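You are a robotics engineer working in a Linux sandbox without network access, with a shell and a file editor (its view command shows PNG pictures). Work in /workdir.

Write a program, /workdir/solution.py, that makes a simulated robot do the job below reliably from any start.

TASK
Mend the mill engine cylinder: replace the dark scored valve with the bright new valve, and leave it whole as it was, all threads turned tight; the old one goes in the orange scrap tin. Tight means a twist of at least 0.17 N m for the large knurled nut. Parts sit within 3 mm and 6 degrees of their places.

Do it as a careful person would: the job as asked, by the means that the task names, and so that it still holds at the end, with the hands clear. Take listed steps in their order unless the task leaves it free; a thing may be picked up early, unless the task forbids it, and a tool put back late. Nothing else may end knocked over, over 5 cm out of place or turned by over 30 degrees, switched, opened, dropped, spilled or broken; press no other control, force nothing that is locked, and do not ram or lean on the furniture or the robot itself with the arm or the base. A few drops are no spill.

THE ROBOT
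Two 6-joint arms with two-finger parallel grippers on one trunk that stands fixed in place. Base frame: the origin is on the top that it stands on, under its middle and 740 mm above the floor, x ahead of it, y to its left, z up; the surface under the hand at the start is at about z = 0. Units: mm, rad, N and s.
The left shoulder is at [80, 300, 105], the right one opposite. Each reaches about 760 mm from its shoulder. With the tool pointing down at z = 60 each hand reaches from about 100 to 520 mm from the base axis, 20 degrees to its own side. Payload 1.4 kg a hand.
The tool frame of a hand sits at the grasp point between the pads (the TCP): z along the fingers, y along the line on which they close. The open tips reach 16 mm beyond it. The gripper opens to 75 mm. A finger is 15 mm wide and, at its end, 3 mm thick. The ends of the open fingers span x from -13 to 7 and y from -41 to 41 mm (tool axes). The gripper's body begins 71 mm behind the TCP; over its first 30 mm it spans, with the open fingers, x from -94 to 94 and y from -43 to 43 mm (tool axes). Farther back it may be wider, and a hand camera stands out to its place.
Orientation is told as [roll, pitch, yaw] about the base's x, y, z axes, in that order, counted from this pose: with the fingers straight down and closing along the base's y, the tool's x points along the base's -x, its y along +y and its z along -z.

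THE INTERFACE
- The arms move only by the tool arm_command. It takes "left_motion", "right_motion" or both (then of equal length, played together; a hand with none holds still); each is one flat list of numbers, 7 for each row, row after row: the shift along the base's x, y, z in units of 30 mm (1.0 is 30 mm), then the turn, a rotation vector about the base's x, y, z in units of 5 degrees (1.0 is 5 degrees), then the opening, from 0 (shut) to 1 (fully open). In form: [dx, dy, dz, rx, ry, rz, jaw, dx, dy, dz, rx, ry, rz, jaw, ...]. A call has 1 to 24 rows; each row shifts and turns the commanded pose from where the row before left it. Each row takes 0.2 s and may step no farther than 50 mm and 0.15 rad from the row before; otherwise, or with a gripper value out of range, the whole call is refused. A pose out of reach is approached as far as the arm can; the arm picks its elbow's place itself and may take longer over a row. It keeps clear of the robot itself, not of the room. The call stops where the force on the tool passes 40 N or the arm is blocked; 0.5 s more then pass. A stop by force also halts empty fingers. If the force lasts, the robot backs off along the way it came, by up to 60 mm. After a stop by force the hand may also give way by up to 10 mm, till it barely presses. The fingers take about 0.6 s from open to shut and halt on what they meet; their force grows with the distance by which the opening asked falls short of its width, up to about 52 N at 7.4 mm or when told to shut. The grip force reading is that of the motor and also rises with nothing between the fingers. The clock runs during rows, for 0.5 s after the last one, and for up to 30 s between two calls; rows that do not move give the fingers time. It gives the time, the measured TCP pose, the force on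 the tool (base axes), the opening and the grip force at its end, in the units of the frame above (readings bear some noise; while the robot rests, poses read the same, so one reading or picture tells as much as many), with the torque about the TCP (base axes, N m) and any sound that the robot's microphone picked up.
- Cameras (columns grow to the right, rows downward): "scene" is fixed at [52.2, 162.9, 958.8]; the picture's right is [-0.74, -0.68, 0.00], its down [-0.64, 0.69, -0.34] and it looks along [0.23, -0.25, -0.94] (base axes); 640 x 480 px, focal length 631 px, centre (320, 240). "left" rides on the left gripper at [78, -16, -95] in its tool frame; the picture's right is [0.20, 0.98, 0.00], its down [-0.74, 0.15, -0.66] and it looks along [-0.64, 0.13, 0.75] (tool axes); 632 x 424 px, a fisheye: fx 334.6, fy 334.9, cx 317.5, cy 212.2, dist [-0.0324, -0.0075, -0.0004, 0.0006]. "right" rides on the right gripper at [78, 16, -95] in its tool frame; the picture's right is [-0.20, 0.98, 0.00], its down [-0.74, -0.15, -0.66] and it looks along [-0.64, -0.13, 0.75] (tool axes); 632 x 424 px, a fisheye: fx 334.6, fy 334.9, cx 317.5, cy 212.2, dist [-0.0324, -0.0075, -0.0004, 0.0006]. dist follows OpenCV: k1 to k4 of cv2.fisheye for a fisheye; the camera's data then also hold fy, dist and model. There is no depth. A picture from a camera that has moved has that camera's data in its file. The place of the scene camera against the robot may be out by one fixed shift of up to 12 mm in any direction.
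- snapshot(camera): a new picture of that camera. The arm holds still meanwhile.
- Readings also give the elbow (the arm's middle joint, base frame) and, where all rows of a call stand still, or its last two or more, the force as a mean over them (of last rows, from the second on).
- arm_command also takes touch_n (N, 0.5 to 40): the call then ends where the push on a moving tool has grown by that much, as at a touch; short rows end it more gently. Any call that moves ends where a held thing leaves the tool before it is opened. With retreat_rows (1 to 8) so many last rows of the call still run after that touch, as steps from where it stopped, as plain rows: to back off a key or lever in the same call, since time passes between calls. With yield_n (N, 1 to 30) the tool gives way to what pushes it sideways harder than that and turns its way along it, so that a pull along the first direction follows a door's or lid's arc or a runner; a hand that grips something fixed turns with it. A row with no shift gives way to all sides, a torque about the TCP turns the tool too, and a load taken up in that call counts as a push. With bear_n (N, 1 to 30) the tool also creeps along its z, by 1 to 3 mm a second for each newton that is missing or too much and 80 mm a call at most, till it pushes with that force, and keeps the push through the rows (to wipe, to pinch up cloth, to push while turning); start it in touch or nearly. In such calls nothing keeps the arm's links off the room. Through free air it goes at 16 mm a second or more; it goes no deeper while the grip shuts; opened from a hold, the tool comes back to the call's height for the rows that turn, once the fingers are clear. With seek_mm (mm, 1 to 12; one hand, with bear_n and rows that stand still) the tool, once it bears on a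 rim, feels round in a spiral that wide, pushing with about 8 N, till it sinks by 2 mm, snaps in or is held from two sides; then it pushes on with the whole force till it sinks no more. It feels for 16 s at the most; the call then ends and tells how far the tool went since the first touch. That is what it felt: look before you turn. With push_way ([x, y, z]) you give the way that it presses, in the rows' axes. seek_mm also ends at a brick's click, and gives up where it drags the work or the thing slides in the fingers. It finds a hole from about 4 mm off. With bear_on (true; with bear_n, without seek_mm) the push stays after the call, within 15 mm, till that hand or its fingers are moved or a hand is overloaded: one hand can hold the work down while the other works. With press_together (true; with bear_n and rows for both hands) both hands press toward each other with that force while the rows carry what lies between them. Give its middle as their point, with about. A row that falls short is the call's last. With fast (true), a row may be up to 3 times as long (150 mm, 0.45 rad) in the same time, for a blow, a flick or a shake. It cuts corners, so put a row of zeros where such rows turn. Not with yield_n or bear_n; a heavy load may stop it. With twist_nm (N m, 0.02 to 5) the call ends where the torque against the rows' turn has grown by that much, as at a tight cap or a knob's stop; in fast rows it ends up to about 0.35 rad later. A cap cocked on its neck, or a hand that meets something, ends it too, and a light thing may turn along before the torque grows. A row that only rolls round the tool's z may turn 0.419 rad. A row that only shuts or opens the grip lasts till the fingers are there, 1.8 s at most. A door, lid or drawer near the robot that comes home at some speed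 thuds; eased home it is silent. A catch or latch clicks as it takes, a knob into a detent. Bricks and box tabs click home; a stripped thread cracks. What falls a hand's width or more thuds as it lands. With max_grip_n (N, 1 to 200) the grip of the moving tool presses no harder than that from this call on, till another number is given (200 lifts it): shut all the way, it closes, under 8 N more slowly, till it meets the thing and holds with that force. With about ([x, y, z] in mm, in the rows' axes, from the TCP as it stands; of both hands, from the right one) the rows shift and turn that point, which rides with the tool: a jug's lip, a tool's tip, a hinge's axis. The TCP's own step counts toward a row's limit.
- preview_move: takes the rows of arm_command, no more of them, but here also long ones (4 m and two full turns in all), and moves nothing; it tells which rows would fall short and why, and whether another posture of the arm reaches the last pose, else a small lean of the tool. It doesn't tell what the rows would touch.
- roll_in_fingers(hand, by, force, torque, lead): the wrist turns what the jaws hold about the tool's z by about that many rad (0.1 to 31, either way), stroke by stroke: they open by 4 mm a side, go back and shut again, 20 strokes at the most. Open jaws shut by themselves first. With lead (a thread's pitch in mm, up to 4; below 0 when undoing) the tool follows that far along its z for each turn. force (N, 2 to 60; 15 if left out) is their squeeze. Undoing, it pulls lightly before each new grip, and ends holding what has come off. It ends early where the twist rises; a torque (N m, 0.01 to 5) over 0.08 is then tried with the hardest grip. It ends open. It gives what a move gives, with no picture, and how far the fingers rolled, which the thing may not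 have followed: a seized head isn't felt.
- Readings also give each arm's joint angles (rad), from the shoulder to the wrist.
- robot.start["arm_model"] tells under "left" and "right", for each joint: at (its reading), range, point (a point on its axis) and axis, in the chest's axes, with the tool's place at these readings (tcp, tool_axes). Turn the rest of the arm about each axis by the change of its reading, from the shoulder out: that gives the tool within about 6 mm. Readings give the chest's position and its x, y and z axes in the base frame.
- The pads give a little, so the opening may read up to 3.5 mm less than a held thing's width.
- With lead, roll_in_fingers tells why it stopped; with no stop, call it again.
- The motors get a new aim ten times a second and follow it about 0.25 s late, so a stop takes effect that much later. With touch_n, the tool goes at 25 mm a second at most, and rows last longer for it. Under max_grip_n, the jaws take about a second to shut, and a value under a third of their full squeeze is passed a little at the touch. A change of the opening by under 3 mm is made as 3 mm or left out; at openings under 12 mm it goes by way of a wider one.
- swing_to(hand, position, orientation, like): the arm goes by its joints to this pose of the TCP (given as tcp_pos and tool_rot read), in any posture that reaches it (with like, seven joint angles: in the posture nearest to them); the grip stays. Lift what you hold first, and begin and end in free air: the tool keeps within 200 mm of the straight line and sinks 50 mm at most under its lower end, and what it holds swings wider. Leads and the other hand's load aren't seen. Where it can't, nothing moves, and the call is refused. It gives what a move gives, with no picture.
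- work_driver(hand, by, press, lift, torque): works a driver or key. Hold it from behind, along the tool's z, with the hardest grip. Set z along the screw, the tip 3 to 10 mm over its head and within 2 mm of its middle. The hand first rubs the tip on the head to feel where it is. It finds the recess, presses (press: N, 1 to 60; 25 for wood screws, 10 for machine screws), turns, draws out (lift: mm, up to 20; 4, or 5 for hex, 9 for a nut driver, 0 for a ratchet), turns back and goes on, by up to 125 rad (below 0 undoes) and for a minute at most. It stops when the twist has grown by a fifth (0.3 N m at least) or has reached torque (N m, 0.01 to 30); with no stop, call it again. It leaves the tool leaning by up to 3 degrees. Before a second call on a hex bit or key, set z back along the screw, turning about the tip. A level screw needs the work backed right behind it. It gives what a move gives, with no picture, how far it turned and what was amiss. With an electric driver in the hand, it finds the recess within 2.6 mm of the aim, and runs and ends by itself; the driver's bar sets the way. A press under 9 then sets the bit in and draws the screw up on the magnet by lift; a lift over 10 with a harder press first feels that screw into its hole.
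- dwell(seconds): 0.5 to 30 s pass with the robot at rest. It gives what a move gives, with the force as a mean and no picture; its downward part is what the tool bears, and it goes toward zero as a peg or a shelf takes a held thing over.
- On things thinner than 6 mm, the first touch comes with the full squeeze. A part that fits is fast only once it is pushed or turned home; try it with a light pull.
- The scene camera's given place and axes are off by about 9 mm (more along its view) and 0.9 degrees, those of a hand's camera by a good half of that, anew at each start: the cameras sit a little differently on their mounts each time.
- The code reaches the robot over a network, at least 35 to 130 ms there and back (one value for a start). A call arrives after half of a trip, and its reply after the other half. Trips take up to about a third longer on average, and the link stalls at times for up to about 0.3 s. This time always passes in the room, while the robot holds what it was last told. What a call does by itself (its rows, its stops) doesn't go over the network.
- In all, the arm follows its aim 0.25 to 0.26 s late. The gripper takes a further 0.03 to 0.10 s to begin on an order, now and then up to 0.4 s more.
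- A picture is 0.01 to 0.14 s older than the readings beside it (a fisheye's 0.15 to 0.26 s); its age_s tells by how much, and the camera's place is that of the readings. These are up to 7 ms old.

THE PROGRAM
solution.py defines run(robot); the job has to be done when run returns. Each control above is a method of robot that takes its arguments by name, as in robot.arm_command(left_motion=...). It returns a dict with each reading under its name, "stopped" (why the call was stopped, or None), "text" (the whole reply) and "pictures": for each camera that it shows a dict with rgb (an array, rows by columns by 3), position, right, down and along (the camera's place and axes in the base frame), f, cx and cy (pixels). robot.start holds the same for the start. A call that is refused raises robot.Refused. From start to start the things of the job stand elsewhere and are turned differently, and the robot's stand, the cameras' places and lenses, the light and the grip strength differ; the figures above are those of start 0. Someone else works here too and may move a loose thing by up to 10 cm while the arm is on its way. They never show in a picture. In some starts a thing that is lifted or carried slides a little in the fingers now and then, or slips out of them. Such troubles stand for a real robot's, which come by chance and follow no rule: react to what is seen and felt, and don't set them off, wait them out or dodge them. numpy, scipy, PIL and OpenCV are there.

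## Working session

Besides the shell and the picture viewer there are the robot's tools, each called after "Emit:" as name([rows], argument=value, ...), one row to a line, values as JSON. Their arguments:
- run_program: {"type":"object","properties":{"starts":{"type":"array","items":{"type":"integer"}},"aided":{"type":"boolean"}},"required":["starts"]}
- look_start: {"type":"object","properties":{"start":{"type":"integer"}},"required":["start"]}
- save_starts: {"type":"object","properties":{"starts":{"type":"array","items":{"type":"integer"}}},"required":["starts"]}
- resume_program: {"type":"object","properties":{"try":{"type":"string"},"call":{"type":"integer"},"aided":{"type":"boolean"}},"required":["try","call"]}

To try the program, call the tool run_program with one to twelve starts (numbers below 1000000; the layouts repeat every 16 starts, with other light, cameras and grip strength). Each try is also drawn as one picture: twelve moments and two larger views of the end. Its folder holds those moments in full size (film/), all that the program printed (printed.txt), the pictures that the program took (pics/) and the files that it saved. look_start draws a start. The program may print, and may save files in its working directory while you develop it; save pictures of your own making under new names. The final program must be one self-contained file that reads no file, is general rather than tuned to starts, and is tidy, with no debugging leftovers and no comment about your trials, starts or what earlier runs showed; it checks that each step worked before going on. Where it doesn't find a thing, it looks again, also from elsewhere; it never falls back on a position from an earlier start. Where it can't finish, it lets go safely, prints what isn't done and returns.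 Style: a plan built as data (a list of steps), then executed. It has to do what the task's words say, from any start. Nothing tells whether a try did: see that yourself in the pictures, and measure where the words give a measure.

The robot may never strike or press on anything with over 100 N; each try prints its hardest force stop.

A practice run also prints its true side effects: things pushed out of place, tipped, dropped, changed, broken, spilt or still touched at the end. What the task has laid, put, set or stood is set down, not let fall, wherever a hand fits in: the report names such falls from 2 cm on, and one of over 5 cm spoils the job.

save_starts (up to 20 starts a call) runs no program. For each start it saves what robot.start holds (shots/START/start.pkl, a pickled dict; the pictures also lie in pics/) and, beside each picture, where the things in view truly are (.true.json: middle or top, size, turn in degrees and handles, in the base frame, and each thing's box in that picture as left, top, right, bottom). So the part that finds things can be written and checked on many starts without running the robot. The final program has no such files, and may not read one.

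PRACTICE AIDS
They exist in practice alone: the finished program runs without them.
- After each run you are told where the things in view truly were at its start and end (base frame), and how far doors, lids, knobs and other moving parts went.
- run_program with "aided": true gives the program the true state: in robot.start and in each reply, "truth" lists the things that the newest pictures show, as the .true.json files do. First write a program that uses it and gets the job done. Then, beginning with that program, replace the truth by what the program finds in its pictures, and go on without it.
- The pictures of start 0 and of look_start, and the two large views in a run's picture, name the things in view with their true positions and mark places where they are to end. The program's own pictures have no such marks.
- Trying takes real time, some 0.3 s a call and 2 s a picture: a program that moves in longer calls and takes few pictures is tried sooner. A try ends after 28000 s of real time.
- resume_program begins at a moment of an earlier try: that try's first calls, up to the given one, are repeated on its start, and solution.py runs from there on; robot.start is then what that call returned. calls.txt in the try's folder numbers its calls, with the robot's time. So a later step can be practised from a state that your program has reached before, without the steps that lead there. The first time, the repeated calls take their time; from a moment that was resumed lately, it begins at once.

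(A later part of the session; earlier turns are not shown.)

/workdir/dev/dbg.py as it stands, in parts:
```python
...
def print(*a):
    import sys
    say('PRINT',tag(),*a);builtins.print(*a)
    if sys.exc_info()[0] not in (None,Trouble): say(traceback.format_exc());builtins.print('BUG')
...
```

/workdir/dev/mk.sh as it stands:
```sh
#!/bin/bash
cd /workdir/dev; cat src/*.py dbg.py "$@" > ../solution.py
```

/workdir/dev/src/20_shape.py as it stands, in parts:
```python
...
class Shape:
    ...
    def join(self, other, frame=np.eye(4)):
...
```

Emit:
run_program(starts=[403,404,409,413,7219,7220,7225,7229,90005,90007,90011,90015], aided=false)

```text
start 403: the program ran to its end; ended at 899 s after 779 calls; force stops 0; side effects: none; picture: runs/033_start403/film.png
truly, at the start (base frame, mm): bright new valve middle [204.0, 56.0, 9.0], turned -177.0 degrees; blue valve chest middle [290.0, 75.0, 92.0], turned -90.0 degrees; bright chest plate middle [290.0, 75.0, 107.0], turned -90.0 degrees; large knurled nut middle [290.0, 104.0, 118.0], turned -90.0 degrees; large knurled nut middle [290.0, 46.0, 118.0], turned -90.0 degrees; orange scrap tin top [365.0, -125.0, 16.0], turned -90.0 degrees; orange scrap tin middle [365.0, -125.0, 23.0], turned -90.0 degrees; valve repair board middle [345.0, 75.0, 6.0], turned -90.0 degrees; blue mill cylinder middle [290.0, 75.0, 68.0], turned -90.0 degrees; yellow duster middle [329.0, 556.0, 13.0], its own corners [[216.0, 480.0, 1.0], [433.0, 486.0, 1.0], [429.0, 641.0, 1.0], [228.0, 640.0, 1.0]], 40% lying open; valve leaflet middle [619.0, 103.0, 133.0], turned -89.0 degrees
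truly, at the end (base frame, mm): blue valve chest middle [290.0, 75.0, 92.0], turned -90.0 degrees; bright chest plate middle [290.0, 75.0, 107.0], turned -90.0 degrees; large knurled nut middle [290.0, 104.0, 118.0], turned -109.0 degrees; large knurled nut middle [290.0, 46.0, 118.0], turned -107.0 degrees; dark scored valve middle [368.0, -131.0, 25.0], turned -53.0 degrees; orange scrap tin top [365.0, -125.0, 16.0], turned -90.0 degrees; orange scrap tin middle [365.0, -125.0, 23.0], turned -90.0 degrees; blue mill cylinder middle [290.0, 75.0, 68.0], turned -90.0 degrees; yellow duster middle [329.0, 556.0, 13.0], its own corners [[216.0, 480.0, 1.0], [433.0, 486.0, 1.0], [429.0, 641.0, 1.0], [228.0, 640.0, 1.0]], 40% lying open; valve repair board middle [345.0, 75.0, 6.0], turned -90.0 degrees
The cylinder is mended.

start 404: the program ran to its end; ended at 871 s after 726 calls; force stops 0; side effects: none; picture: runs/033_start404/film.png
truly, at the start (base frame, mm): bright new valve middle [187.0, -82.0, 9.0], turned -33.0 degrees; blue valve chest middle [290.0, 75.0, 92.0], turned -90.0 degrees; bright chest plate middle [290.0, 75.0, 107.0], turned -90.0 degrees; large knurled nut middle [290.0, 104.0, 118.0], turned -90.0 degrees; large knurled nut middle [290.0, 46.0, 118.0], turned -90.0 degrees; orange scrap tin top [361.0, -89.0, 16.0], turned -62.0 degrees; orange scrap tin middle [361.0, -89.0, 23.0], turned -62.0 degrees; valve repair board middle [345.0, 75.0, 6.0], turned -90.0 degrees; blue mill cylinder middle [290.0, 75.0, 68.0], turned -90.0 degrees; valve leaflet middle [621.0, 149.0, 133.0], turned -91.0 degrees; yellow duster middle [329.0, 556.0, 13.0], its own corners [[216.0, 480.0, 1.0], [433.0, 486.0, 1.0],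 [429.0, 641.0, 1.0], [228.0, 640.0, 1.0]], 40% lying open
truly, at the end (base frame, mm): blue valve chest middle [290.0, 76.0, 92.0], turned -90.0 degrees; bright chest plate middle [290.0, 75.0, 107.0], turned -90.0 degrees; large knurled nut middle [290.0, 104.0, 118.0], turned -101.0 degrees; large knurled nut middle [290.0, 46.0, 118.0], turned -103.0 degrees; dark scored valve middle [362.0, -92.0, 25.0], turned -53.0 degrees; orange scrap tin top [361.0, -89.0, 16.0], turned -62.0 degrees; blue mill cylinder middle [290.0, 75.0, 68.0], turned -90.0 degrees; orange scrap tin middle [361.0, -89.0, 23.0], turned -62.0 degrees; yellow duster middle [329.0, 556.0, 13.0], its own corners [[216.0, 480.0, 1.0], [433.0, 486.0, 1.0], [429.0, 641.0, 1.0], [228.0, 640.0, 1.0]], 40% lying open; valve repair board middle [345.0, 75.0, 6.0], turned -90.0 degrees
The cylinder is mended.

start 409: the program ran to its end; ended at 915 s after 787 calls; force stops 0; side effects: none; picture: runs/033_start409/film.png
truly, at the start (base frame, mm): bright new valve middle [208.0, -19.0, 15.0], turned -138.0 degrees; blue valve chest middle [290.0, 75.0, 92.0], turned -90.0 degrees; bright chest plate middle [290.0, 75.0, 107.0], turned -90.0 degrees; large knurled nut middle [290.0, 104.0, 118.0], turned -90.0 degrees; large knurled nut middle [290.0, 46.0, 118.0], turned -90.0 degrees; orange scrap tin top [357.0, -78.0, 16.0], turned 170.0 degrees; orange scrap tin middle [357.0, -78.0, 23.0], turned 170.0 degrees; valve repair board middle [345.0, 75.0, 6.0], turned -90.0 degrees; blue mill cylinder middle [290.0, 75.0, 68.0], turned -90.0 degrees; yellow duster middle [329.0, 556.0, 13.0], its own corners [[216.0, 480.0, 1.0], [433.0, 486.0, 1.0], [429.0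, 641.0, 1.0], [228.0, 640.0, 1.0]], 40% lying open; valve leaflet middle [617.0, 80.0, 133.0], turned -91.0 degrees
truly, at the end (base frame, mm): blue valve chest middle [290.0, 76.0, 92.0], turned -90.0 degrees; bright chest plate middle [290.0, 75.0, 107.0], turned -90.0 degrees; large knurled nut middle [290.0, 104.0, 118.0], turned -104.0 degrees; large knurled nut middle [290.0, 46.0, 118.0], turned -109.0 degrees; dark scored valve middle [360.0, -82.0, 25.0], turned -51.0 degrees; orange scrap tin top [357.0, -78.0, 16.0], turned 170.0 degrees; blue mill cylinder middle [290.0, 75.0, 68.0], turned -90.0 degrees; orange scrap tin middle [357.0, -78.0, 23.0], turned 170.0 degrees; valve repair board middle [345.0, 75.0, 6.0], turned -90.0 degrees; yellow duster middle [329.0, 556.0, 13.0], its own corners [[216.0, 480.0, 1.0], [433.0, 486.0, 1.0], [429.0, 641.0, 1.0], [228.0, 640.0, 1.0]], 40% lying open
The cylinder is mended.

start 413: the program ran to its end; ended at 873 s after 733 calls; force stops 0; side effects: none; picture: runs/033_start413/film.png
truly, at the start (base frame, mm): bright new valve middle [293.0, -31.0, 21.0], turned 78.0 degrees; blue valve chest middle [290.0, 75.0, 92.0], turned -90.0 degrees; bright chest plate middle [290.0, 75.0, 107.0], turned -90.0 degrees; large knurled nut middle [290.0, 104.0, 118.0], turned -90.0 degrees; large knurled nut middle [290.0, 46.0, 118.0], turned -90.0 degrees; orange scrap tin top [365.0, -125.0, 16.0], turned -90.0 degrees; orange scrap tin middle [365.0, -125.0, 23.0], turned -90.0 degrees; valve repair board middle [345.0, 75.0, 6.0], turned -90.0 degrees; blue mill cylinder middle [290.0, 75.0, 68.0], turned -90.0 degrees; yellow duster middle [329.0, 556.0, 13.0], its own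 corners [[216.0, 480.0, 1.0], [433.0, 486.0, 1.0], [429.0, 641.0, 1.0], [228.0, 640.0, 1.0]], 40% lying open; valve leaflet middle [621.0, 96.0, 133.0], turned -91.0 degrees
truly, at the end (base frame, mm): blue valve chest middle [290.0, 75.0, 92.0], turned -90.0 degrees; bright chest plate middle [290.0, 75.0, 107.0], turned -90.0 degrees; large knurled nut middle [290.0, 104.0, 118.0], turned -102.0 degrees; dark scored valve middle [367.0, -132.0, 25.0], turned -55.0 degrees; orange scrap tin top [365.0, -125.0, 16.0], turned -90.0 degrees; blue mill cylinder middle [290.0, 75.0, 68.0], turned -90.0 degrees; orange scrap tin middle [365.0, -125.0, 23.0], turned -90.0 degrees; yellow duster middle [329.0, 556.0, 13.0], its own corners [[216.0, 480.0, 1.0], [433.0, 486.0, 1.0], [429.0, 641.0, 1.0], [228.0, 640.0, 1.0]], 40% lying open; valve repair board middle [345.0, 75.0, 6.0], turned -90.0 degrees
put_back: the chest slipped out of the fingers
The cylinder is mended.

start 7219: the program ran to its end; ended at 1199 s after 1122 calls; force stops 0; side effects: none; picture: runs/033_start7219/film.png
truly, at the start (base frame, mm): bright new valve middle [204.0, 56.0, 9.0], turned -177.0 degrees; blue valve chest middle [290.0, 75.0, 92.0], turned -90.0 degrees; bright chest plate middle [290.0, 75.0, 107.0], turned -90.0 degrees; large knurled nut middle [290.0, 104.0, 118.0], turned -90.0 degrees; large knurled nut middle [290.0, 46.0, 118.0], turned -90.0 degrees; orange scrap tin top [365.0, -125.0, 16.0], turned -90.0 degrees; orange scrap tin middle [365.0, -125.0, 23.0], turned -90.0 degrees; valve repair board middle [345.0, 75.0, 6.0], turned -90.0 degrees; blue mill cylinder middle [290.0, 75.0, 68.0], turned -90.0 degrees; yellow duster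 middle [329.0, 556.0, 13.0], its own corners [[216.0, 480.0, 1.0], [433.0, 486.0, 1.0], [429.0, 641.0, 1.0], [228.0, 640.0, 1.0]], 40% lying open; valve leaflet middle [619.0, 103.0, 133.0], turned -89.0 degrees
truly, at the end (base frame, mm): blue valve chest middle [290.0, 75.0, 92.0], turned -90.0 degrees; bright chest plate middle [290.0, 76.0, 107.0], turned -90.0 degrees; large knurled nut middle [290.0, 104.0, 118.0], turned -112.0 degrees; large knurled nut middle [290.0, 46.0, 118.0], turned -112.0 degrees; dark scored valve middle [369.0, -128.0, 25.0], turned -51.0 degrees; orange scrap tin top [365.0, -125.0, 16.0], turned -90.0 degrees; orange scrap tin middle [365.0, -125.0, 23.0], turned -90.0 degrees; blue mill cylinder middle [290.0, 75.0, 68.0], turned -90.0 degrees; yellow duster middle [329.0, 556.0, 13.0], its own corners [[216.0, 480.0, 1.0], [433.0, 486.0, 1.0], [429.0, 641.0, 1.0], [228.0, 640.0, 1.0]], 40% lying open; valve repair board middle [345.0, 75.0, 6.0], turned -90.0 degrees
take_off: the plate slipped out of the fingers
take_off: the chest slipped out of the fingers
put_back: the chest has slid in the fingers
put_back: the chest has slid in the fingers
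screw_on: the rear nut slipped out of the fingers
The cylinder is mended.

start 7220: the program ran to its end; ended at 901 s after 739 calls; force stops 0; side effects: none; picture: runs/033_start7220/film.png
truly, at the start (base frame, mm): bright new valve middle [187.0, -82.0, 9.0], turned -33.0 degrees; blue valve chest middle [290.0, 75.0, 92.0], turned -90.0 degrees; bright chest plate middle [290.0, 75.0, 107.0], turned -90.0 degrees; large knurled nut middle [290.0, 104.0, 118.0], turned -90.0 degrees; large knurled nut middle [290.0, 46.0, 118.0], turned -90.0 degrees; orange scrap tin top [361.0, -89.0, 16.0], turned -62.0 degrees; orange scrap tin middle [361.0, -89.0, 23.0], turned -62.0 degrees; valve repair board middle [345.0, 75.0, 6.0], turned -90.0 degrees; blue mill cylinder middle [290.0, 75.0, 68.0], turned -90.0 degrees; valve leaflet middle [621.0, 149.0, 133.0], turned -91.0 degrees; yellow duster middle [329.0, 556.0, 13.0], its own corners [[216.0, 480.0, 1.0], [433.0, 486.0, 1.0], [429.0, 641.0, 1.0], [228.0, 640.0, 1.0]], 40% lying open
truly, at the end (base frame, mm): blue valve chest middle [290.0, 75.0, 92.0], turned -90.0 degrees; bright chest plate middle [290.0, 75.0, 107.0], turned -90.0 degrees; large knurled nut middle [290.0, 104.0, 118.0], turned -106.0 degrees; large knurled nut middle [290.0, 46.0, 118.0], turned -106.0 degrees; dark scored valve middle [363.0, -90.0, 25.0], turned -52.0 degrees; orange scrap tin top [361.0, -89.0, 16.0], turned -62.0 degrees; blue mill cylinder middle [290.0, 75.0, 68.0], turned -90.0 degrees; orange scrap tin middle [361.0, -89.0, 23.0], turned -62.0 degrees; valve repair board middle [345.0, 75.0, 6.0], turned -90.0 degrees; yellow duster middle [329.0, 556.0, 13.0], its own corners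 [[216.0, 480.0, 1.0], [433.0, 486.0, 1.0], [429.0, 641.0, 1.0], [228.0, 640.0, 1.0]], 40% lying open
The cylinder is mended.

start 7225: the program ran to its end; ended at 914 s after 732 calls; force stops 0; side effects: none; picture: runs/033_start7225/film.png
truly, at the start (base frame, mm): bright new valve middle [208.0, -19.0, 15.0], turned -138.0 degrees; blue valve chest middle [290.0, 75.0, 92.0], turned -90.0 degrees; bright chest plate middle [290.0, 75.0, 107.0], turned -90.0 degrees; large knurled nut middle [290.0, 104.0, 118.0], turned -90.0 degrees; large knurled nut middle [290.0, 46.0, 118.0], turned -90.0 degrees; orange scrap tin top [357.0, -78.0, 16.0], turned 170.0 degrees; orange scrap tin middle [357.0, -78.0, 23.0], turned 170.0 degrees; valve repair board middle [345.0, 75.0, 6.0], turned -90.0 degrees; blue mill cylinder middle [290.0, 75.0, 68.0], turned -90.0 degrees; yellow duster middle [329.0, 556.0, 13.0], its own corners [[216.0, 480.0, 1.0], [433.0, 486.0, 1.0], [429.0, 641.0, 1.0], [228.0, 640.0, 1.0]], 40% lying open; valve leaflet middle [617.0, 80.0, 133.0], turned -91.0 degrees
truly, at the end (base frame, mm): blue valve chest middle [290.0, 76.0, 92.0], turned -90.0 degrees; bright chest plate middle [290.0, 75.0, 107.0], turned -90.0 degrees; large knurled nut middle [290.0, 104.0, 118.0], turned -109.0 degrees; large knurled nut middle [290.0, 46.0, 118.0], turned -111.0 degrees; dark scored valve middle [361.0, -83.0, 25.0], turned -52.0 degrees; orange scrap tin top [357.0, -78.0, 16.0], turned 170.0 degrees; blue mill cylinder middle [290.0, 75.0, 68.0], turned -90.0 degrees; orange scrap tin middle [357.0, -78.0, 23.0], turned 170.0 degrees; yellow duster middle [329.0, 556.0, 13.0], its own corners [[216.0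, 480.0, 1.0], [433.0, 486.0, 1.0], [429.0, 641.0, 1.0], [228.0, 640.0, 1.0]], 40% lying open; valve repair board middle [345.0, 75.0, 6.0], turned -90.0 degrees
The cylinder is mended.

start 7229: the program ran to its end; ended at 892 s after 746 calls; force stops 0; side effects: none; picture: runs/033_start7229/film.png
truly, at the start (base frame, mm): bright new valve middle [293.0, -31.0, 21.0], turned 78.0 degrees; blue valve chest middle [290.0, 75.0, 92.0], turned -90.0 degrees; bright chest plate middle [290.0, 75.0, 107.0], turned -90.0 degrees; large knurled nut middle [290.0, 104.0, 118.0], turned -90.0 degrees; large knurled nut middle [290.0, 46.0, 118.0], turned -90.0 degrees; orange scrap tin top [365.0, -125.0, 16.0], turned -90.0 degrees; orange scrap tin middle [365.0, -125.0, 23.0], turned -90.0 degrees; valve repair board middle [345.0, 75.0, 6.0], turned -90.0 degrees; blue mill cylinder middle [290.0, 75.0, 68.0], turned -90.0 degrees; yellow duster middle [329.0, 556.0, 13.0], its own corners [[216.0, 480.0, 1.0], [433.0, 486.0, 1.0], [429.0, 641.0, 1.0], [228.0, 640.0, 1.0]], 40% lying open; valve leaflet middle [621.0, 96.0, 133.0], turned -91.0 degrees
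truly, at the end (base frame, mm): blue valve chest middle [290.0, 76.0, 92.0], turned -90.0 degrees; bright chest plate middle [290.0, 75.0, 107.0], turned -90.0 degrees; large knurled nut middle [290.0, 104.0, 118.0], turned -102.0 degrees; large knurled nut middle [290.0, 46.0, 118.0], turned -105.0 degrees; dark scored valve middle [368.0, -131.0, 25.0], turned -55.0 degrees; orange scrap tin top [365.0, -125.0, 16.0], turned -90.0 degrees; blue mill cylinder middle [290.0, 75.0, 68.0], turned -90.0 degrees; orange scrap tin middle [365.0, -125.0, 23.0], turned -90.0 degrees; yellow duster middle [329.0, 556.0, 13.0], its own corners [[216.0, 480.0, 1.0], [433.0, 486.0, 1.0], [429.0, 641.0, 1.0], [228.0, 640.0, 1.0]], 40% lying open; valve repair board middle [345.0, 75.0, 6.0], turned -90.0 degrees
put_back: the new valve slipped out of the fingers
The cylinder is mended.

start 90005: the program ran to its end; ended at 952 s after 775 calls; force stops 0; side effects: none; picture: runs/033_start90005/film.png
truly, at the start (base frame, mm): bright new valve middle [197.0, -118.0, 11.0], turned 110.0 degrees; blue valve chest middle [290.0, 75.0, 92.0], turned -90.0 degrees; bright chest plate middle [290.0, 75.0, 107.0], turned -90.0 degrees; large knurled nut middle [290.0, 104.0, 118.0], turned -90.0 degrees; large knurled nut middle [290.0, 46.0, 118.0], turned -90.0 degrees; orange scrap tin top [365.0, -125.0, 16.0], turned -90.0 degrees; orange scrap tin middle [365.0, -125.0, 23.0], turned -90.0 degrees; valve repair board middle [345.0, 75.0, 6.0], turned -90.0 degrees; blue mill cylinder middle [290.0, 75.0, 68.0], turned -90.0 degrees; yellow duster middle [329.0, 556.0, 13.0], its own corners [[216.0, 480.0, 1.0], [433.0, 486.0, 1.0], [429.0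, 641.0, 1.0], [228.0, 640.0, 1.0]], 40% lying open; valve leaflet middle [613.0, 42.0, 133.0], turned -94.0 degrees
truly, at the end (base frame, mm): blue valve chest middle [290.0, 76.0, 92.0], turned -90.0 degrees; bright chest plate middle [290.0, 76.0, 107.0], turned -90.0 degrees; dark scored valve middle [366.0, -129.0, 25.0], turned -54.0 degrees; orange scrap tin top [365.0, -125.0, 16.0], turned -90.0 degrees; blue mill cylinder middle [290.0, 75.0, 68.0], turned -90.0 degrees; orange scrap tin middle [365.0, -125.0, 23.0], turned -90.0 degrees; valve repair board middle [345.0, 75.0, 6.0], turned -90.0 degrees; yellow duster middle [329.0, 556.0, 13.0], its own corners [[216.0, 480.0, 1.0], [433.0, 486.0, 1.0], [429.0, 641.0, 1.0], [228.0, 640.0, 1.0]], 40% lying open
The cylinder is mended.

start 90007: the program ran to its end; ended at 1020 s after 807 calls; force stops 0; side effects: none; picture: runs/033_start90007/film.png
truly, at the start (base frame, mm): bright new valve middle [181.0, -44.0, 9.0], turned 11.0 degrees; blue valve chest middle [290.0, 75.0, 92.0], turned -90.0 degrees; bright chest plate middle [290.0, 75.0, 107.0], turned -90.0 degrees; large knurled nut middle [290.0, 104.0, 118.0], turned -90.0 degrees; large knurled nut middle [290.0, 46.0, 118.0], turned -90.0 degrees; orange scrap tin top [365.0, -125.0, 16.0], turned -90.0 degrees; orange scrap tin middle [365.0, -125.0, 23.0], turned -90.0 degrees; valve repair board middle [345.0, 75.0, 6.0], turned -90.0 degrees; blue mill cylinder middle [290.0, 75.0, 68.0], turned -90.0 degrees; yellow duster middle [329.0, 556.0, 13.0], its own corners [[216.0, 480.0, 1.0], [433.0, 486.0, 1.0], [429.0, 641.0, 1.0], [228.0, 640.0, 1.0]], 40% lying open; valve leaflet middle [615.0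, 51.0, 133.0], turned -86.0 degrees
truly, at the end (base frame, mm): blue valve chest middle [290.0, 75.0, 92.0], turned -90.0 degrees; bright chest plate middle [290.0, 75.0, 107.0], turned -90.0 degrees; large knurled nut middle [290.0, 104.0, 118.0], turned -103.0 degrees; large knurled nut middle [290.0, 46.0, 118.0], turned -112.0 degrees; dark scored valve middle [368.0, -129.0, 25.0], turned -54.0 degrees; orange scrap tin top [365.0, -125.0, 16.0], turned -90.0 degrees; blue mill cylinder middle [290.0, 75.0, 68.0], turned -90.0 degrees; orange scrap tin middle [365.0, -125.0, 23.0], turned -90.0 degrees; valve repair board middle [345.0, 75.0, 6.0], turned -90.0 degrees
The cylinder is mended.

start 90011: the program ran to its end; ended at 1106 s after 934 calls; force stops 0; side effects: none; picture: runs/033_start90011/film.png
truly, at the start (base frame, mm): bright new valve middle [130.0, -130.0, 21.0], turned -99.0 degrees; blue valve chest middle [190.0, 25.0, 92.0], turned -90.0 degrees; bright chest plate middle [190.0, 25.0, 107.0], turned -90.0 degrees; large knurled nut middle [190.0, 54.0, 118.0], turned -90.0 degrees; large knurled nut middle [190.0, -4.0, 118.0], turned -90.0 degrees; orange scrap tin top [265.0, -175.0, 16.0], turned -90.0 degrees; orange scrap tin middle [265.0, -175.0, 23.0], turned -90.0 degrees; valve leaflet middle [512.0, 64.0, 133.0], turned -87.0 degrees; yellow duster middle [229.0, 506.0, 13.0], its own corners [[116.0, 430.0, 1.0], [333.0, 436.0, 1.0], [329.0, 591.0, 1.0], [128.0, 590.0, 1.0]], 40% lying open; valve repair board middle [245.0, 25.0, 6.0], turned -90.0 degrees; blue mill cylinder middle [190.0, 25.0, 68.0], turned -90.0 degrees
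truly, at the end (base frame, mm): blue valve chest middle [190.0, 25.0, 92.0], turned -90.0 degrees; bright chest plate middle [190.0, 26.0, 107.0], turned -90.0 degrees; large knurled nut middle [190.0, 54.0, 118.0], turned -106.0 degrees; large knurled nut middle [190.0, -4.0, 118.0], turned 54.0 degrees; dark scored valve middle [265.0, -182.0, 25.0], turned -66.0 degrees; orange scrap tin top [265.0, -175.0, 16.0], turned -90.0 degrees; orange scrap tin middle [265.0, -175.0, 23.0], turned -90.0 degrees; yellow duster middle [229.0, 506.0, 13.0], its own corners [[116.0, 430.0, 1.0], [333.0, 436.0, 1.0], [329.0, 591.0, 1.0], [128.0, 590.0, 1.0]], 40% lying open; blue mill cylinder middle [190.0, 25.0, 68.0], turned -90.0 degrees; valve leaflet middle [512.0, 64.0, 133.0], turned -87.0 degrees
screw_on: the front nut slipped out of the fingers
screw_on: the front nut slipped out of the fingers
The cylinder is mended.

start 90015: the program ran to its end; ended at 993 s after 789 calls; force stops 0; side effects: none; picture: runs/033_start90015/film.png
truly, at the start (base frame, mm): bright new valve middle [129.0, 16.0, 9.0], turned -61.0 degrees; blue valve chest middle [240.0, 175.0, 92.0], turned -90.0 degrees; bright chest plate middle [240.0, 175.0, 107.0], turned -90.0 degrees; large knurled nut middle [240.0, 204.0, 118.0], turned -90.0 degrees; large knurled nut middle [240.0, 146.0, 118.0], turned -90.0 degrees; orange scrap tin top [315.0, -25.0, 16.0], turned -90.0 degrees; valve leaflet middle [554.0, 300.0, 133.0], turned -88.0 degrees; valve repair board middle [295.0, 175.0, 6.0], turned -90.0 degrees; blue mill cylinder middle [240.0, 175.0, 68.0], turned -90.0 degrees; orange scrap tin middle [315.0, -25.0, 23.0], turned -90.0 degrees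; yellow duster middle [279.0, 656.0, 13.0], its own corners [[166.0, 580.0, 1.0], [383.0, 586.0, 1.0], [379.0, 741.0, 1.0], [178.0, 740.0, 1.0]], 40% lying open
truly, at the end (base frame, mm): blue valve chest middle [240.0, 176.0, 92.0], turned -90.0 degrees; bright chest plate middle [240.0, 176.0, 107.0], turned -90.0 degrees; large knurled nut middle [240.0, 204.0, 118.0], turned -71.0 degrees; large knurled nut middle [240.0, 146.0, 118.0], turned -113.0 degrees; dark scored valve middle [315.0, -26.0, 25.0], turned -50.0 degrees; orange scrap tin top [315.0, -25.0, 16.0], turned -90.0 degrees; blue mill cylinder middle [240.0, 175.0, 68.0], turned -90.0 degrees; valve repair board middle [295.0, 175.0, 6.0], turned -90.0 degrees; valve leaflet middle [554.0, 300.0, 133.0], turned -88.0 degrees
screw_on: the front nut slipped out of the fingers
The cylinder is mended.
```

```bash
cd /workdir; python dev/endpics.py 033; python dev/valvepics.py 033; tail -1 runs/033_start90011/calls.txt; tail -1 runs/033_start90005/calls.txt
```

```text
403 ['370_left.json', '394_left.json', '445_left.json', '498_left.json']
404 ['389_left.json', '425_left.json', '471_left.json']
409 ['425_left.json', '459_left.json', '511_left.json']
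413 ['346_left.json', '420_left.json', '451_left.json']
7219 ['432_left.json', '461_left.json', '569_left.json', '799_left.json']
7220 ['388_left.json', '431_left.json', '477_left.json']
7225 ['393_left.json', '436_left.json', '486_left.json']
7229 ['406_left.json', '462_left.json', '507_left.json']
90005 ['412_left.json', '459_left.json', '502_left.json']
90007 ['449_left.json', '496_left.json', '548_left.json']
90011 ['425_left.json', '519_left.json', '568_left.json']
90015 ['375_left.json', '417_left.json', '457_left.json']
934 1106.2 s arm_command
775 952.1 s arm_command
```

View /tmp/end.png

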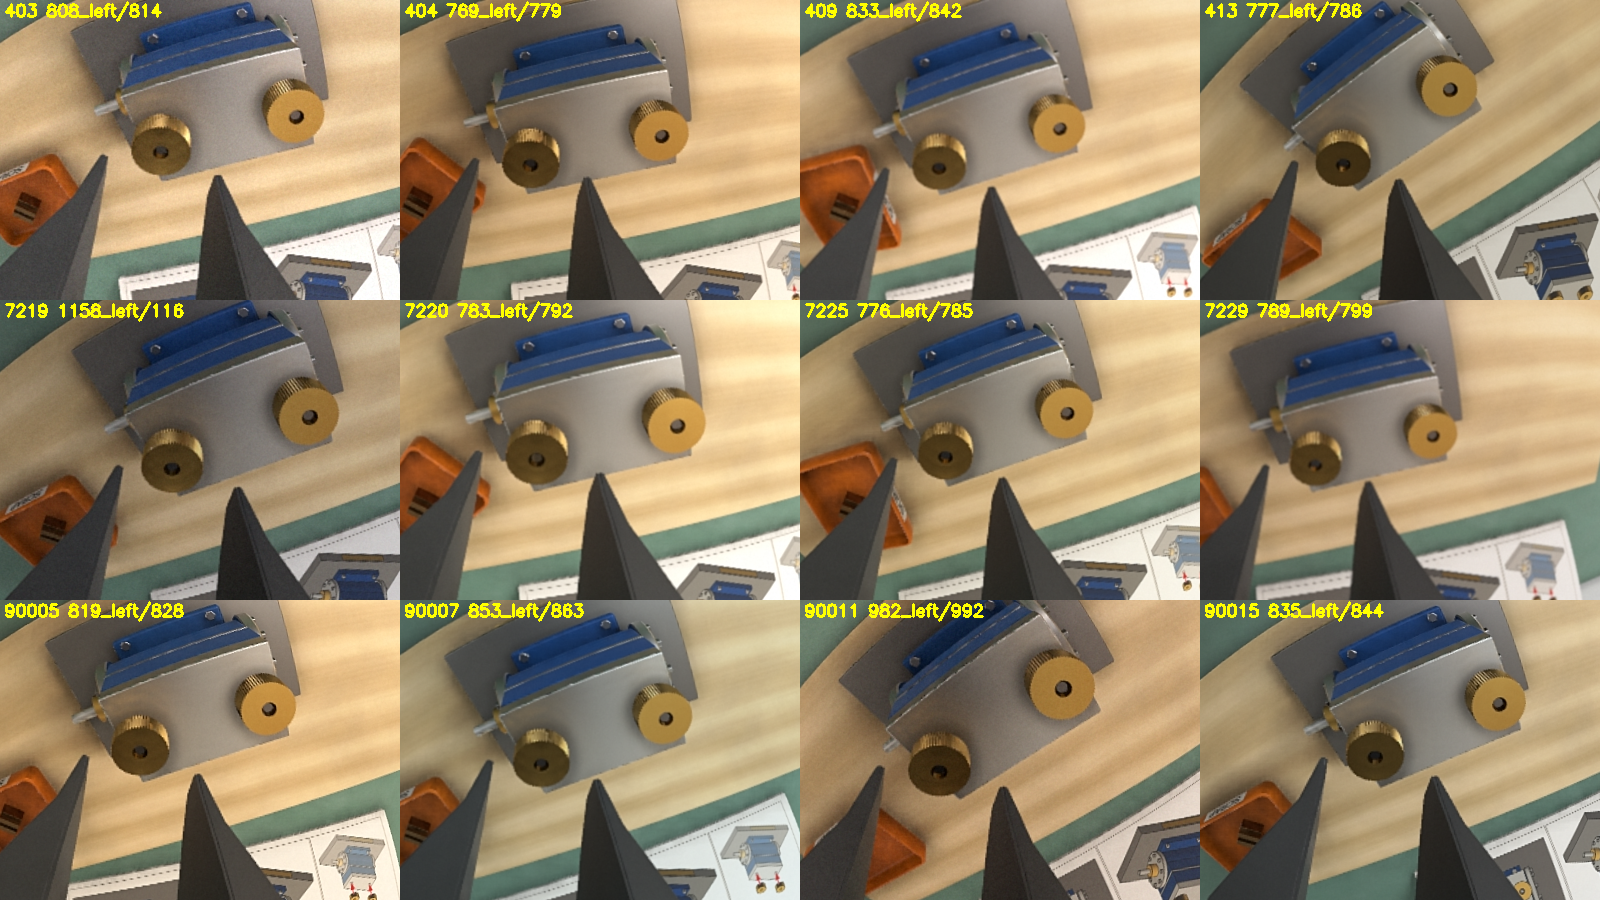

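View /tmp/valve.png

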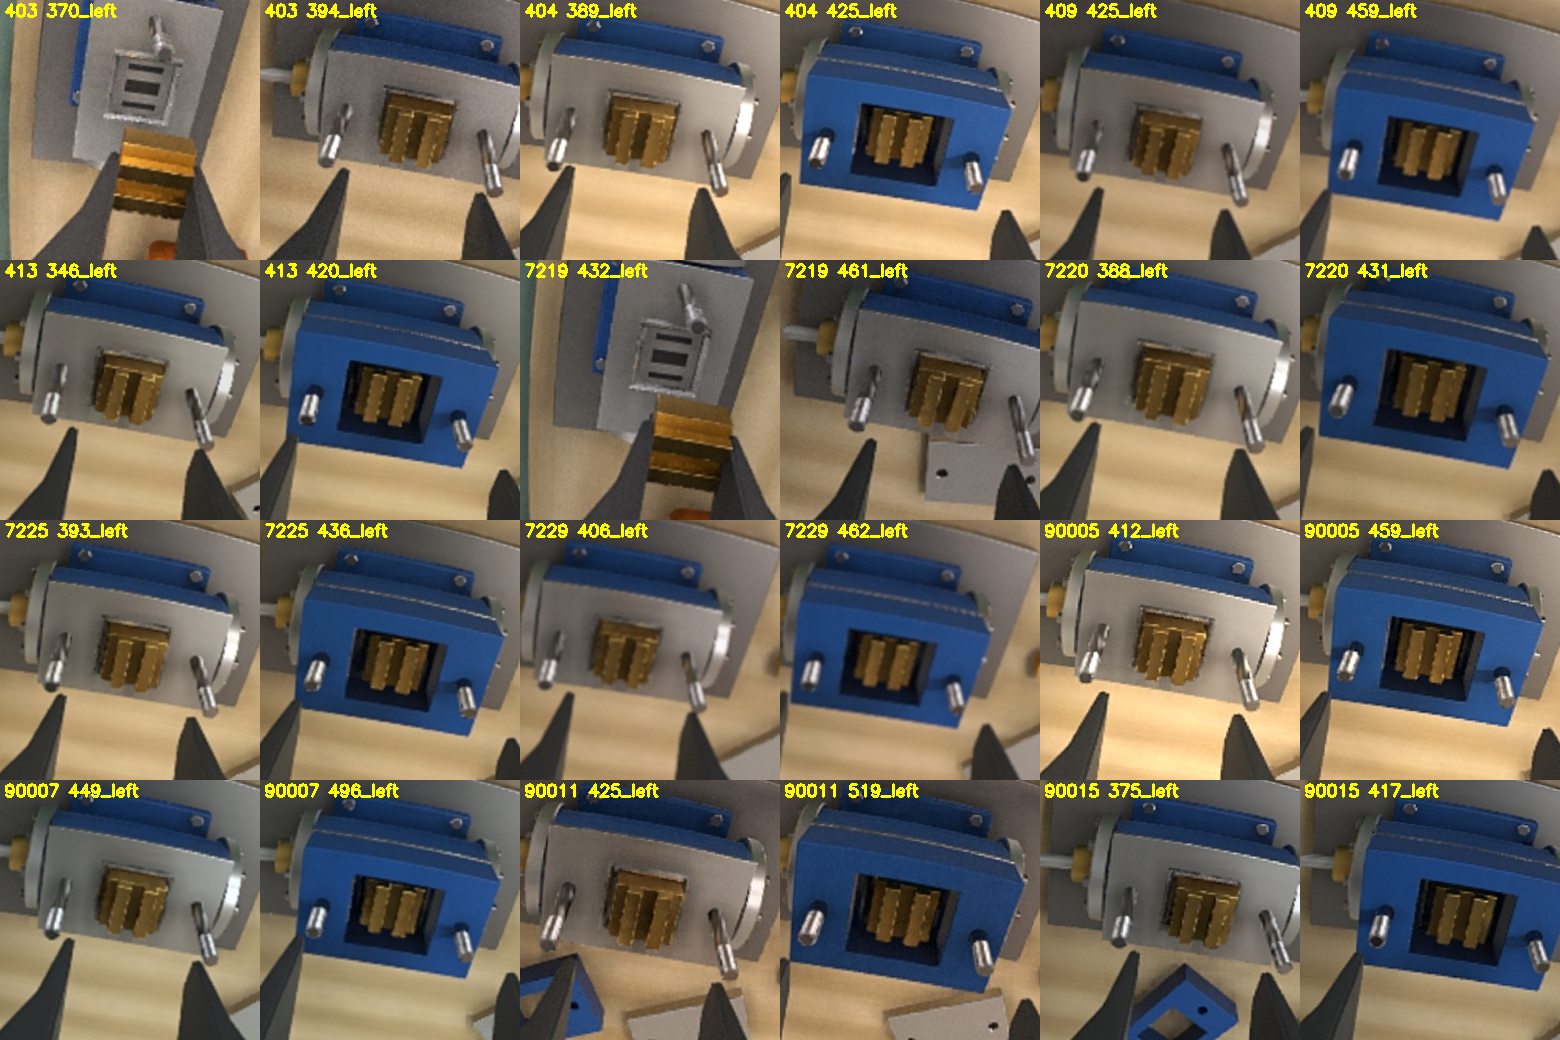

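```bash
cd /workdir; python - <<'E'
import glob,os,cv2,numpy as np
fs=sorted(glob.glob('runs/033_start7219/pics/*.png'),key=lambda f:int(os.path.basename(f).split('_')[0]))
sel=[f for f in fs if 461<int(os.path.basename(f).split('_')[0])<=799]
print(len(sel),[os.path.basename(f)[:-4] for f in sel])
step=max(1,len(sel)/30);sel=[sel[int(i*step)] for i in range(min(30,len(sel)))]
T=[]
for f in sel:
    t=cv2.resize(cv2.imread(f),(266,178),interpolation=cv2.INTER_AREA);cv2.putText(t,os.path.basename(f)[:-4],(4,14),0,0.5,(0,255,255),2);T.append(t)
while len(T)%6:T.append(T[0]*0)
cv2.imwrite('/tmp/a.png',np.vstack([np.hstack(T[i:i+6]) for i in range(0,len(T),6)]))
E
dev/mk.sh /tmp/undo.py
```

```text
53 ['464_left', '466_left', '468_left', '475_left', '477_left', '481_left', '489_left', '491_left', '495_left', '499_left', '501_left', '505_left', '513_left', '515_left', '518_left', '522_left', '524_left', '526_left', '534_left', '545_left', '558_left', '567_left', '569_left', '572_left', '574_left', '578_left', '582_left', '588_left', '592_left', '594_left', '596_left', '608_left', '619_left', '630_left', '641_left', '654_left', '656_left', '667_left', '678_left', '689_left', '700_left', '714_left', '716_left', '723_left', '734_left', '745_left', '757_left', '769_left', '771_left', '777_left', '791_left', '797_left', '799_left']
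```

View /tmp/a.png

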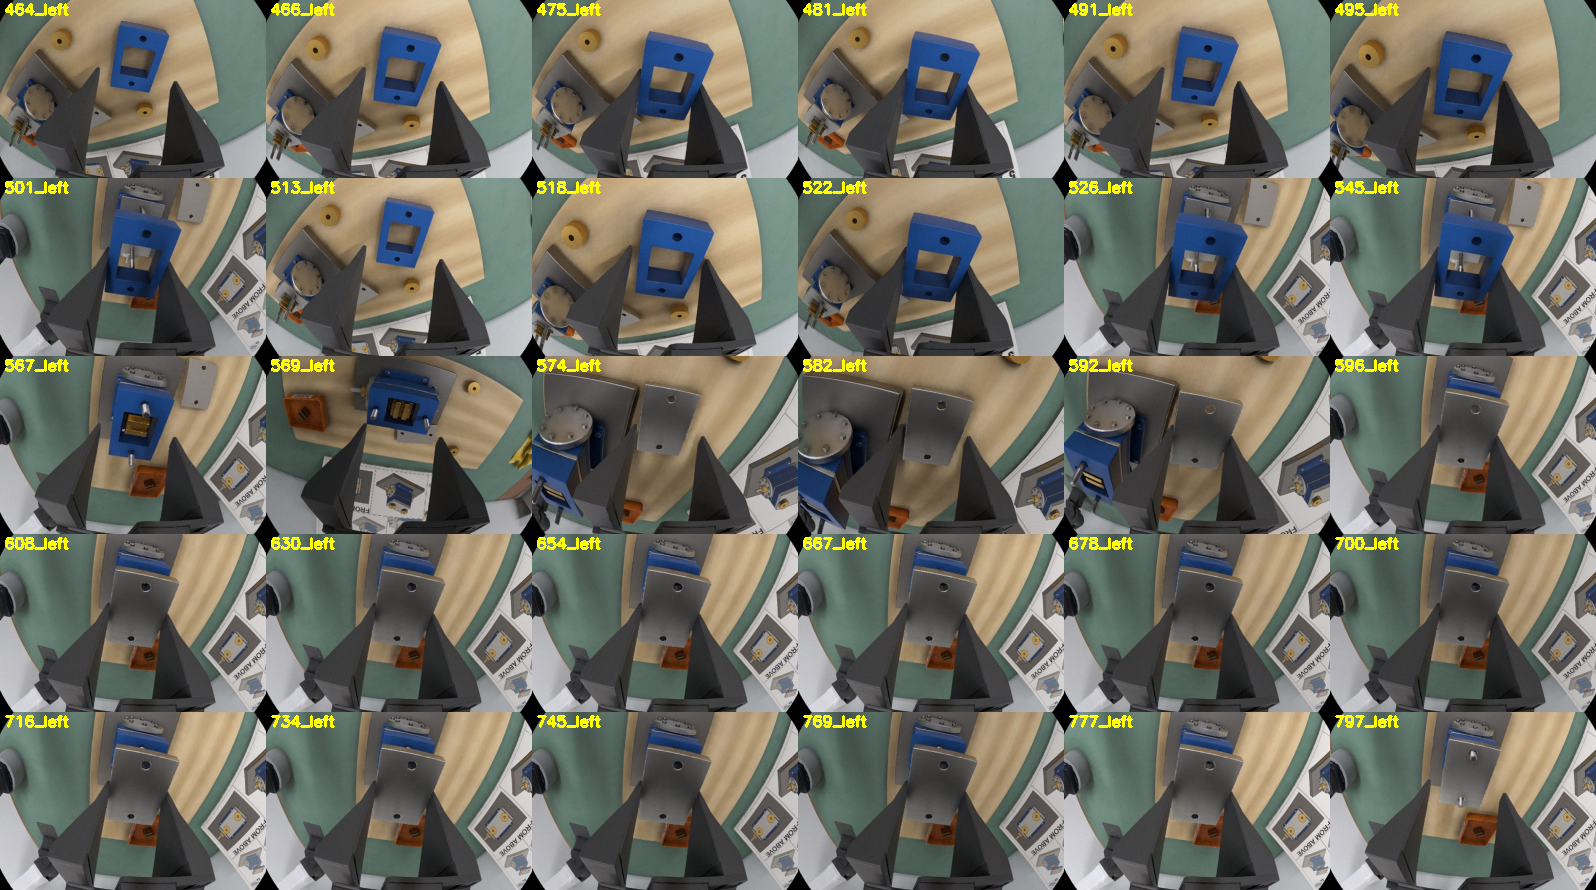

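Emit:
resume_program(try="033_start90011", call=934, aided=true)

```text
start 90011: the program ran to its end; ended at 1222 s after 130 calls; force stops 0; side effects: none; picture: runs/034_start90011/film.png
truly, at the start (base frame, mm): bright new valve middle [130.0, -130.0, 21.0], turned -99.0 degrees; blue valve chest middle [190.0, 25.0, 92.0], turned -90.0 degrees; bright chest plate middle [190.0, 25.0, 107.0], turned -90.0 degrees; large knurled nut middle [190.0, 54.0, 118.0], turned -90.0 degrees; large knurled nut middle [190.0, -4.0, 118.0], turned -90.0 degrees; orange scrap tin top [265.0, -175.0, 16.0], turned -90.0 degrees; orange scrap tin middle [265.0, -175.0, 23.0], turned -90.0 degrees; valve leaflet middle [512.0, 64.0, 133.0], turned -87.0 degrees; yellow duster middle [229.0, 506.0, 13.0], its own corners [[116.0, 430.0, 1.0], [333.0, 436.0, 1.0], [329.0, 591.0, 1.0], [128.0, 590.0, 1.0]], 40% lying open; valve repair board middle [245.0, 25.0, 6.0], turned -90.0 degrees; blue mill cylinder middle [190.0, 25.0, 68.0], turned -90.0 degrees
truly, at the end (base frame, mm): blue valve chest middle [190.0, 25.0, 92.0], turned -90.0 degrees; bright chest plate middle [191.0, 26.0, 107.0], turned -90.0 degrees; large knurled nut middle [190.0, 54.0, 119.0], turned -33.0 degrees; large knurled nut middle [190.0, -4.0, 119.0], turned 121.0 degrees; blue mill cylinder middle [190.0, 25.0, 68.0], turned -90.0 degrees; valve repair board middle [245.0, 25.0, 6.0], turned -90.0 degrees; orange scrap tin middle [265.0, -175.0, 23.0], turned -90.0 degrees; valve leaflet middle [512.0, 64.0, 133.0], turned -87.0 degrees
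```

```bash
cd /workdir; cp dev/old/final_031.py solution.py; md5sum solution.py; grep UNDO runs/034_start90011/log.txt | cut -c6-120 | awk 'NR<=8 || (NR>40 && NR<=57) || NR>86'; cmp solution.py runs/033_start403/solution.py && echo same-as-tried
```

```text
0c80afca3576413487d6d2a988b3ccdc  solution.py
rear nut 0 hand -6.6 Tz -0.03 [(54.0, 118.0, -106.0), (-4.0, 118.0, 54.0)]
rear nut 1 hand -5.6 Tz -0.14 [(54.0, 118.0, -106.0), (-4.0, 118.0, 54.0)]
rear nut 2 hand -4.1 Tz -0.19 [(54.0, 118.0, -106.0), (-4.0, 118.0, 54.0)]
rear nut 3 hand -2.5 Tz -0.26 [(54.0, 118.0, -105.0), (-4.0, 118.0, 54.0)]
rear nut 4 hand -0.5 Tz -0.24 [(54.0, 118.0, -103.0), (-4.0, 118.0, 54.0)]
rear nut 5 hand 1.3 Tz -0.21 [(54.0, 118.0, -102.0), (-4.0, 118.0, 54.0)]
rear nut 6 hand 3.6 Tz -0.23 [(54.0, 118.0, -100.0), (-4.0, 118.0, 54.0)]
rear nut 7 hand 5.3 Tz -0.18 [(54.0, 118.0, -98.0), (-4.0, 118.0, 54.0)]
rear nut 40 hand 62.8 Tz -0.06 [(54.0, 119.0, -41.0), (-4.0, 118.0, 54.0)]
rear nut 41 hand 64.5 Tz -0.01 [(54.0, 119.0, -39.0), (-4.0, 118.0, 54.0)]
rear nut 42 hand 65.9 Tz -0.02 [(54.0, 119.0, -37.0), (-4.0, 118.0, 54.0)]
rear nut 43 hand 67.6 Tz -0.02 [(54.0, 119.0, -36.0), (-4.0, 118.0, 54.0)]
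rear nut 44 hand 70.2 Tz -0.06 [(54.0, 119.0, -33.0), (-4.0, 118.0, 54.0)]
front nut 0 hand -12.5 Tz -0.15 [(54.0, 119.0, -33.0), (-4.0, 118.0, 54.0)]
front nut 1 hand -11.5 Tz -0.25 [(54.0, 119.0, -33.0), (-4.0, 118.0, 54.0)]
front nut 2 hand -10.0 Tz -0.35 [(54.0, 119.0, -33.0), (-4.0, 118.0, 54.0)]
front nut 3 hand -7.9 Tz -0.25 [(54.0, 119.0, -33.0), (-4.0, 118.0, 54.0)]
front nut 4 hand -5.9 Tz -0.25 [(54.0, 119.0, -33.0), (-4.0, 118.0, 55.0)]
front nut 5 hand -4.3 Tz -0.22 [(54.0, 119.0, -33.0), (-4.0, 118.0, 55.0)]
front nut 6 hand -2.7 Tz -0.27 [(54.0, 119.0, -33.0), (-4.0, 118.0, 55.0)]
front nut 7 hand -1.1 Tz -0.30 [(54.0, 119.0, -33.0), (-4.0, 118.0, 56.0)]
front nut 8 hand 0.7 Tz -0.36 [(54.0, 119.0, -33.0), (-4.0, 118.0, 57.0)]
front nut 9 hand 3.0 Tz -0.31 [(54.0, 119.0, -33.0), (-4.0, 118.0, 60.0)]
front nut 10 hand 5.1 Tz -0.22 [(54.0, 119.0, -33.0), (-4.0, 118.0, 61.0)]
front nut 11 hand 7.1 Tz -0.25 [(54.0, 119.0, -33.0), (-4.0, 118.0, 63.0)]
front nut 41 hand 59.2 Tz -0.01 [(54.0, 119.0, -33.0), (-4.0, 119.0, 115.0)]
front nut 42 hand 61.3 Tz -0.02 [(54.0, 119.0, -33.0), (-4.0, 119.0, 117.0)]
front nut 43 hand 62.8 Tz -0.06 [(54.0, 119.0, -33.0), (-4.0, 119.0, 119.0)]
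front nut 44 hand 64.5 Tz -0.03 [(54.0, 119.0, -33.0), (-4.0, 119.0, 121.0)]
same-as-tried
```

```bash
cd /workdir; python - <<'E'
import re,glob,numpy as np,ast
for r in ('032_start335','034_start90011'):
    L=[l for l in open(f'runs/{r}/log.txt') if l.startswith('UNDO')]
    for i,name in enumerate(('rear','front')):
        D=[(float(l.split()[5]),float(l.split()[7]),ast.literal_eval(l[l.index('['):])[i][2]) for l in L if l.split()[1]==name]
        D=np.array(D);print(r,name,'free %.3f sd %.3f'%(D[25:,1].mean(),D[25:,1].std()));print('  ',' '.join('%d:%.2f'%(y,-t) for h,t,y in D[:24]))
print()
for f in sorted(glob.glob('runs/029_*/log.txt')):
    cur=[]
    for l in open(f):
        if l.startswith('      tw'): cur.append(float(l.split()[1]))
        elif l.startswith('    pull_tight'):
            print(f[9:17],len(cur),l.split()[3],' '.join('%d'%round(c*100) for c in cur[-30:]));cur=[]
        elif l.startswith('    close_on'): cur=[]
E
grep -l "strip\|crack" runs/*/log.txt runs/*/printed.txt 2>/dev/null | head; ls dev/old
```

```text
032_start335 rear free -0.042 sd 0.023
   -78:0.13 -78:0.29 -76:0.29 -75:0.37 -73:0.31 -71:0.30 -69:0.25 -67:0.21 -65:0.23 -63:0.17 -61:0.11 -60:0.09 -58:0.10 -56:0.10 -54:0.05 -53:0.10 -51:0.05 -49:0.04 -47:0.04 -46:0.05 -44:0.05 -42:-0.00 -40:0.04 -38:0.03
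032_start335 front free -0.037 sd 0.017
   -108:0.22 -107:0.30 -106:0.37 -104:0.32 -102:0.27 -100:0.32 -99:0.32 -96:0.22 -95:0.25 -93:0.15 -91:0.16 -89:0.14 -87:0.18 -85:0.12 -83:0.09 -81:0.09 -79:0.08 -78:0.08 -76:0.04 -74:0.05 -72:0.03 -71:0.06 -69:0.05 -68:0.02
034_start90011 rear free -0.037 sd 0.022
   -106:0.03 -106:0.14 -106:0.19 -105:0.26 -103:0.24 -102:0.21 -100:0.23 -98:0.18 -96:0.26 -94:0.12 -92:0.15 -91:0.10 -89:0.13 -87:0.07 -85:0.09 -83:0.10 -82:0.09 -80:0.03 -78:0.02 -76:0.03 -75:0.02 -73:0.01 -71:0.03 -70:0.04
034_start90011 front free -0.038 sd 0.021
   54:0.15 54:0.25 54:0.35 54:0.25 55:0.25 55:0.22 55:0.27 56:0.30 57:0.36 60:0.31 61:0.22 63:0.25 65:0.31 67:0.24 69:0.17 71:0.10 73:0.10 74:0.08 77:0.10 78:0.05 80:0.09 81:0.11 83:0.05 85:0.07

start208 23 True 9 13 18 20 20 29 23 27 28 34 30 23 28 23 19 27 31 35 37 35 36 41 44
start208 21 True 14 11 17 21 19 17 23 26 26 28 25 24 23 20 22 25 35 35 34 39 38
start209 10 True 16 20 33 29 27 24 30 35 40 51
start209 15 True 12 18 22 25 21 22 20 24 27 28 30 26 42 33 42
start210 20 True 10 10 14 14 20 21 22 25 24 34 29 26 29 21 24 30 29 36 37 38
start210 14 True 15 15 21 20 27 19 22 24 25 28 36 30 40 38
start211 19 True 11 15 20 18 23 32 31 21 19 16 15 20 21 38 32 32 30 44 46
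start211 15 True 8 15 29 8 15 24 18 21 25 27 35 34 41 32 38
start212 57 False -3 2 5 5 5 2 3 5 4 6 5 4 -1 3 4 4 4 3 6 2 1 3 3 4 7 5 3 5 4 4
start212 19 True 24 20 16 25 32 31 25 34 35 28 24 25 23 32 26 32 32 37 43
start212 17 True 11 15 15 26 22 20 25 30 31 29 26 24 32 32 38 36 37
start213 17 True 12 16 16 20 23 27 26 26 21 18 28 30 32 35 34 37 38
start213 15 True 10 18 16 17 19 17 22 24 26 38 36 35 34 49 39
start215 18 True 12 11 19 14 22 22 20 17 21 25 20 21 29 35 33 36 39 47
start215 15 True 15 20 22 16 23 20 20 17 36 28 28 32 32 37 43
start217 19 True 16 16 18 15 19 21 25 30 23 20 33 24 23 34 42 33 33 40 43
start217 15 True 7 13 22 21 18 18 33 24 27 27 39 30 34 38 39
start218 12 True 9 12 21 14 27 18 20 26 25 30 37 46
start218 19 True 9 17 17 19 17 17 18 23 30 28 33 33 30 27 30 35 33 38 45
start219 17 True 9 12 16 28 18 21 23 16 28 28 29 32 32 32 34 39 43
start219 17 True 8 15 16 24 11 21 18 17 23 29 28 29 31 34 39 36 38
start221 18 True 13 16 20 26 15 19 15 22 25 27 22 27 28 25 31 31 43 39
start221 23 True 14 14 11 11 15 15 17 19 17 18 17 31 28 24 30 28 27 22 30 31 32 38 37
start223 25 True 11 15 16 19 20 19 19 25 29 29 28 33 36 34 26 30 25 31 23 27 32 35 36 45 49
start223 21 True 9 8 4 10 14 13 14 17 18 14 26 17 23 24 25 28 29 32 37 31 43
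final_031.py
src1
src_013
src_014
src_018
src_023
src_029
src_031
```

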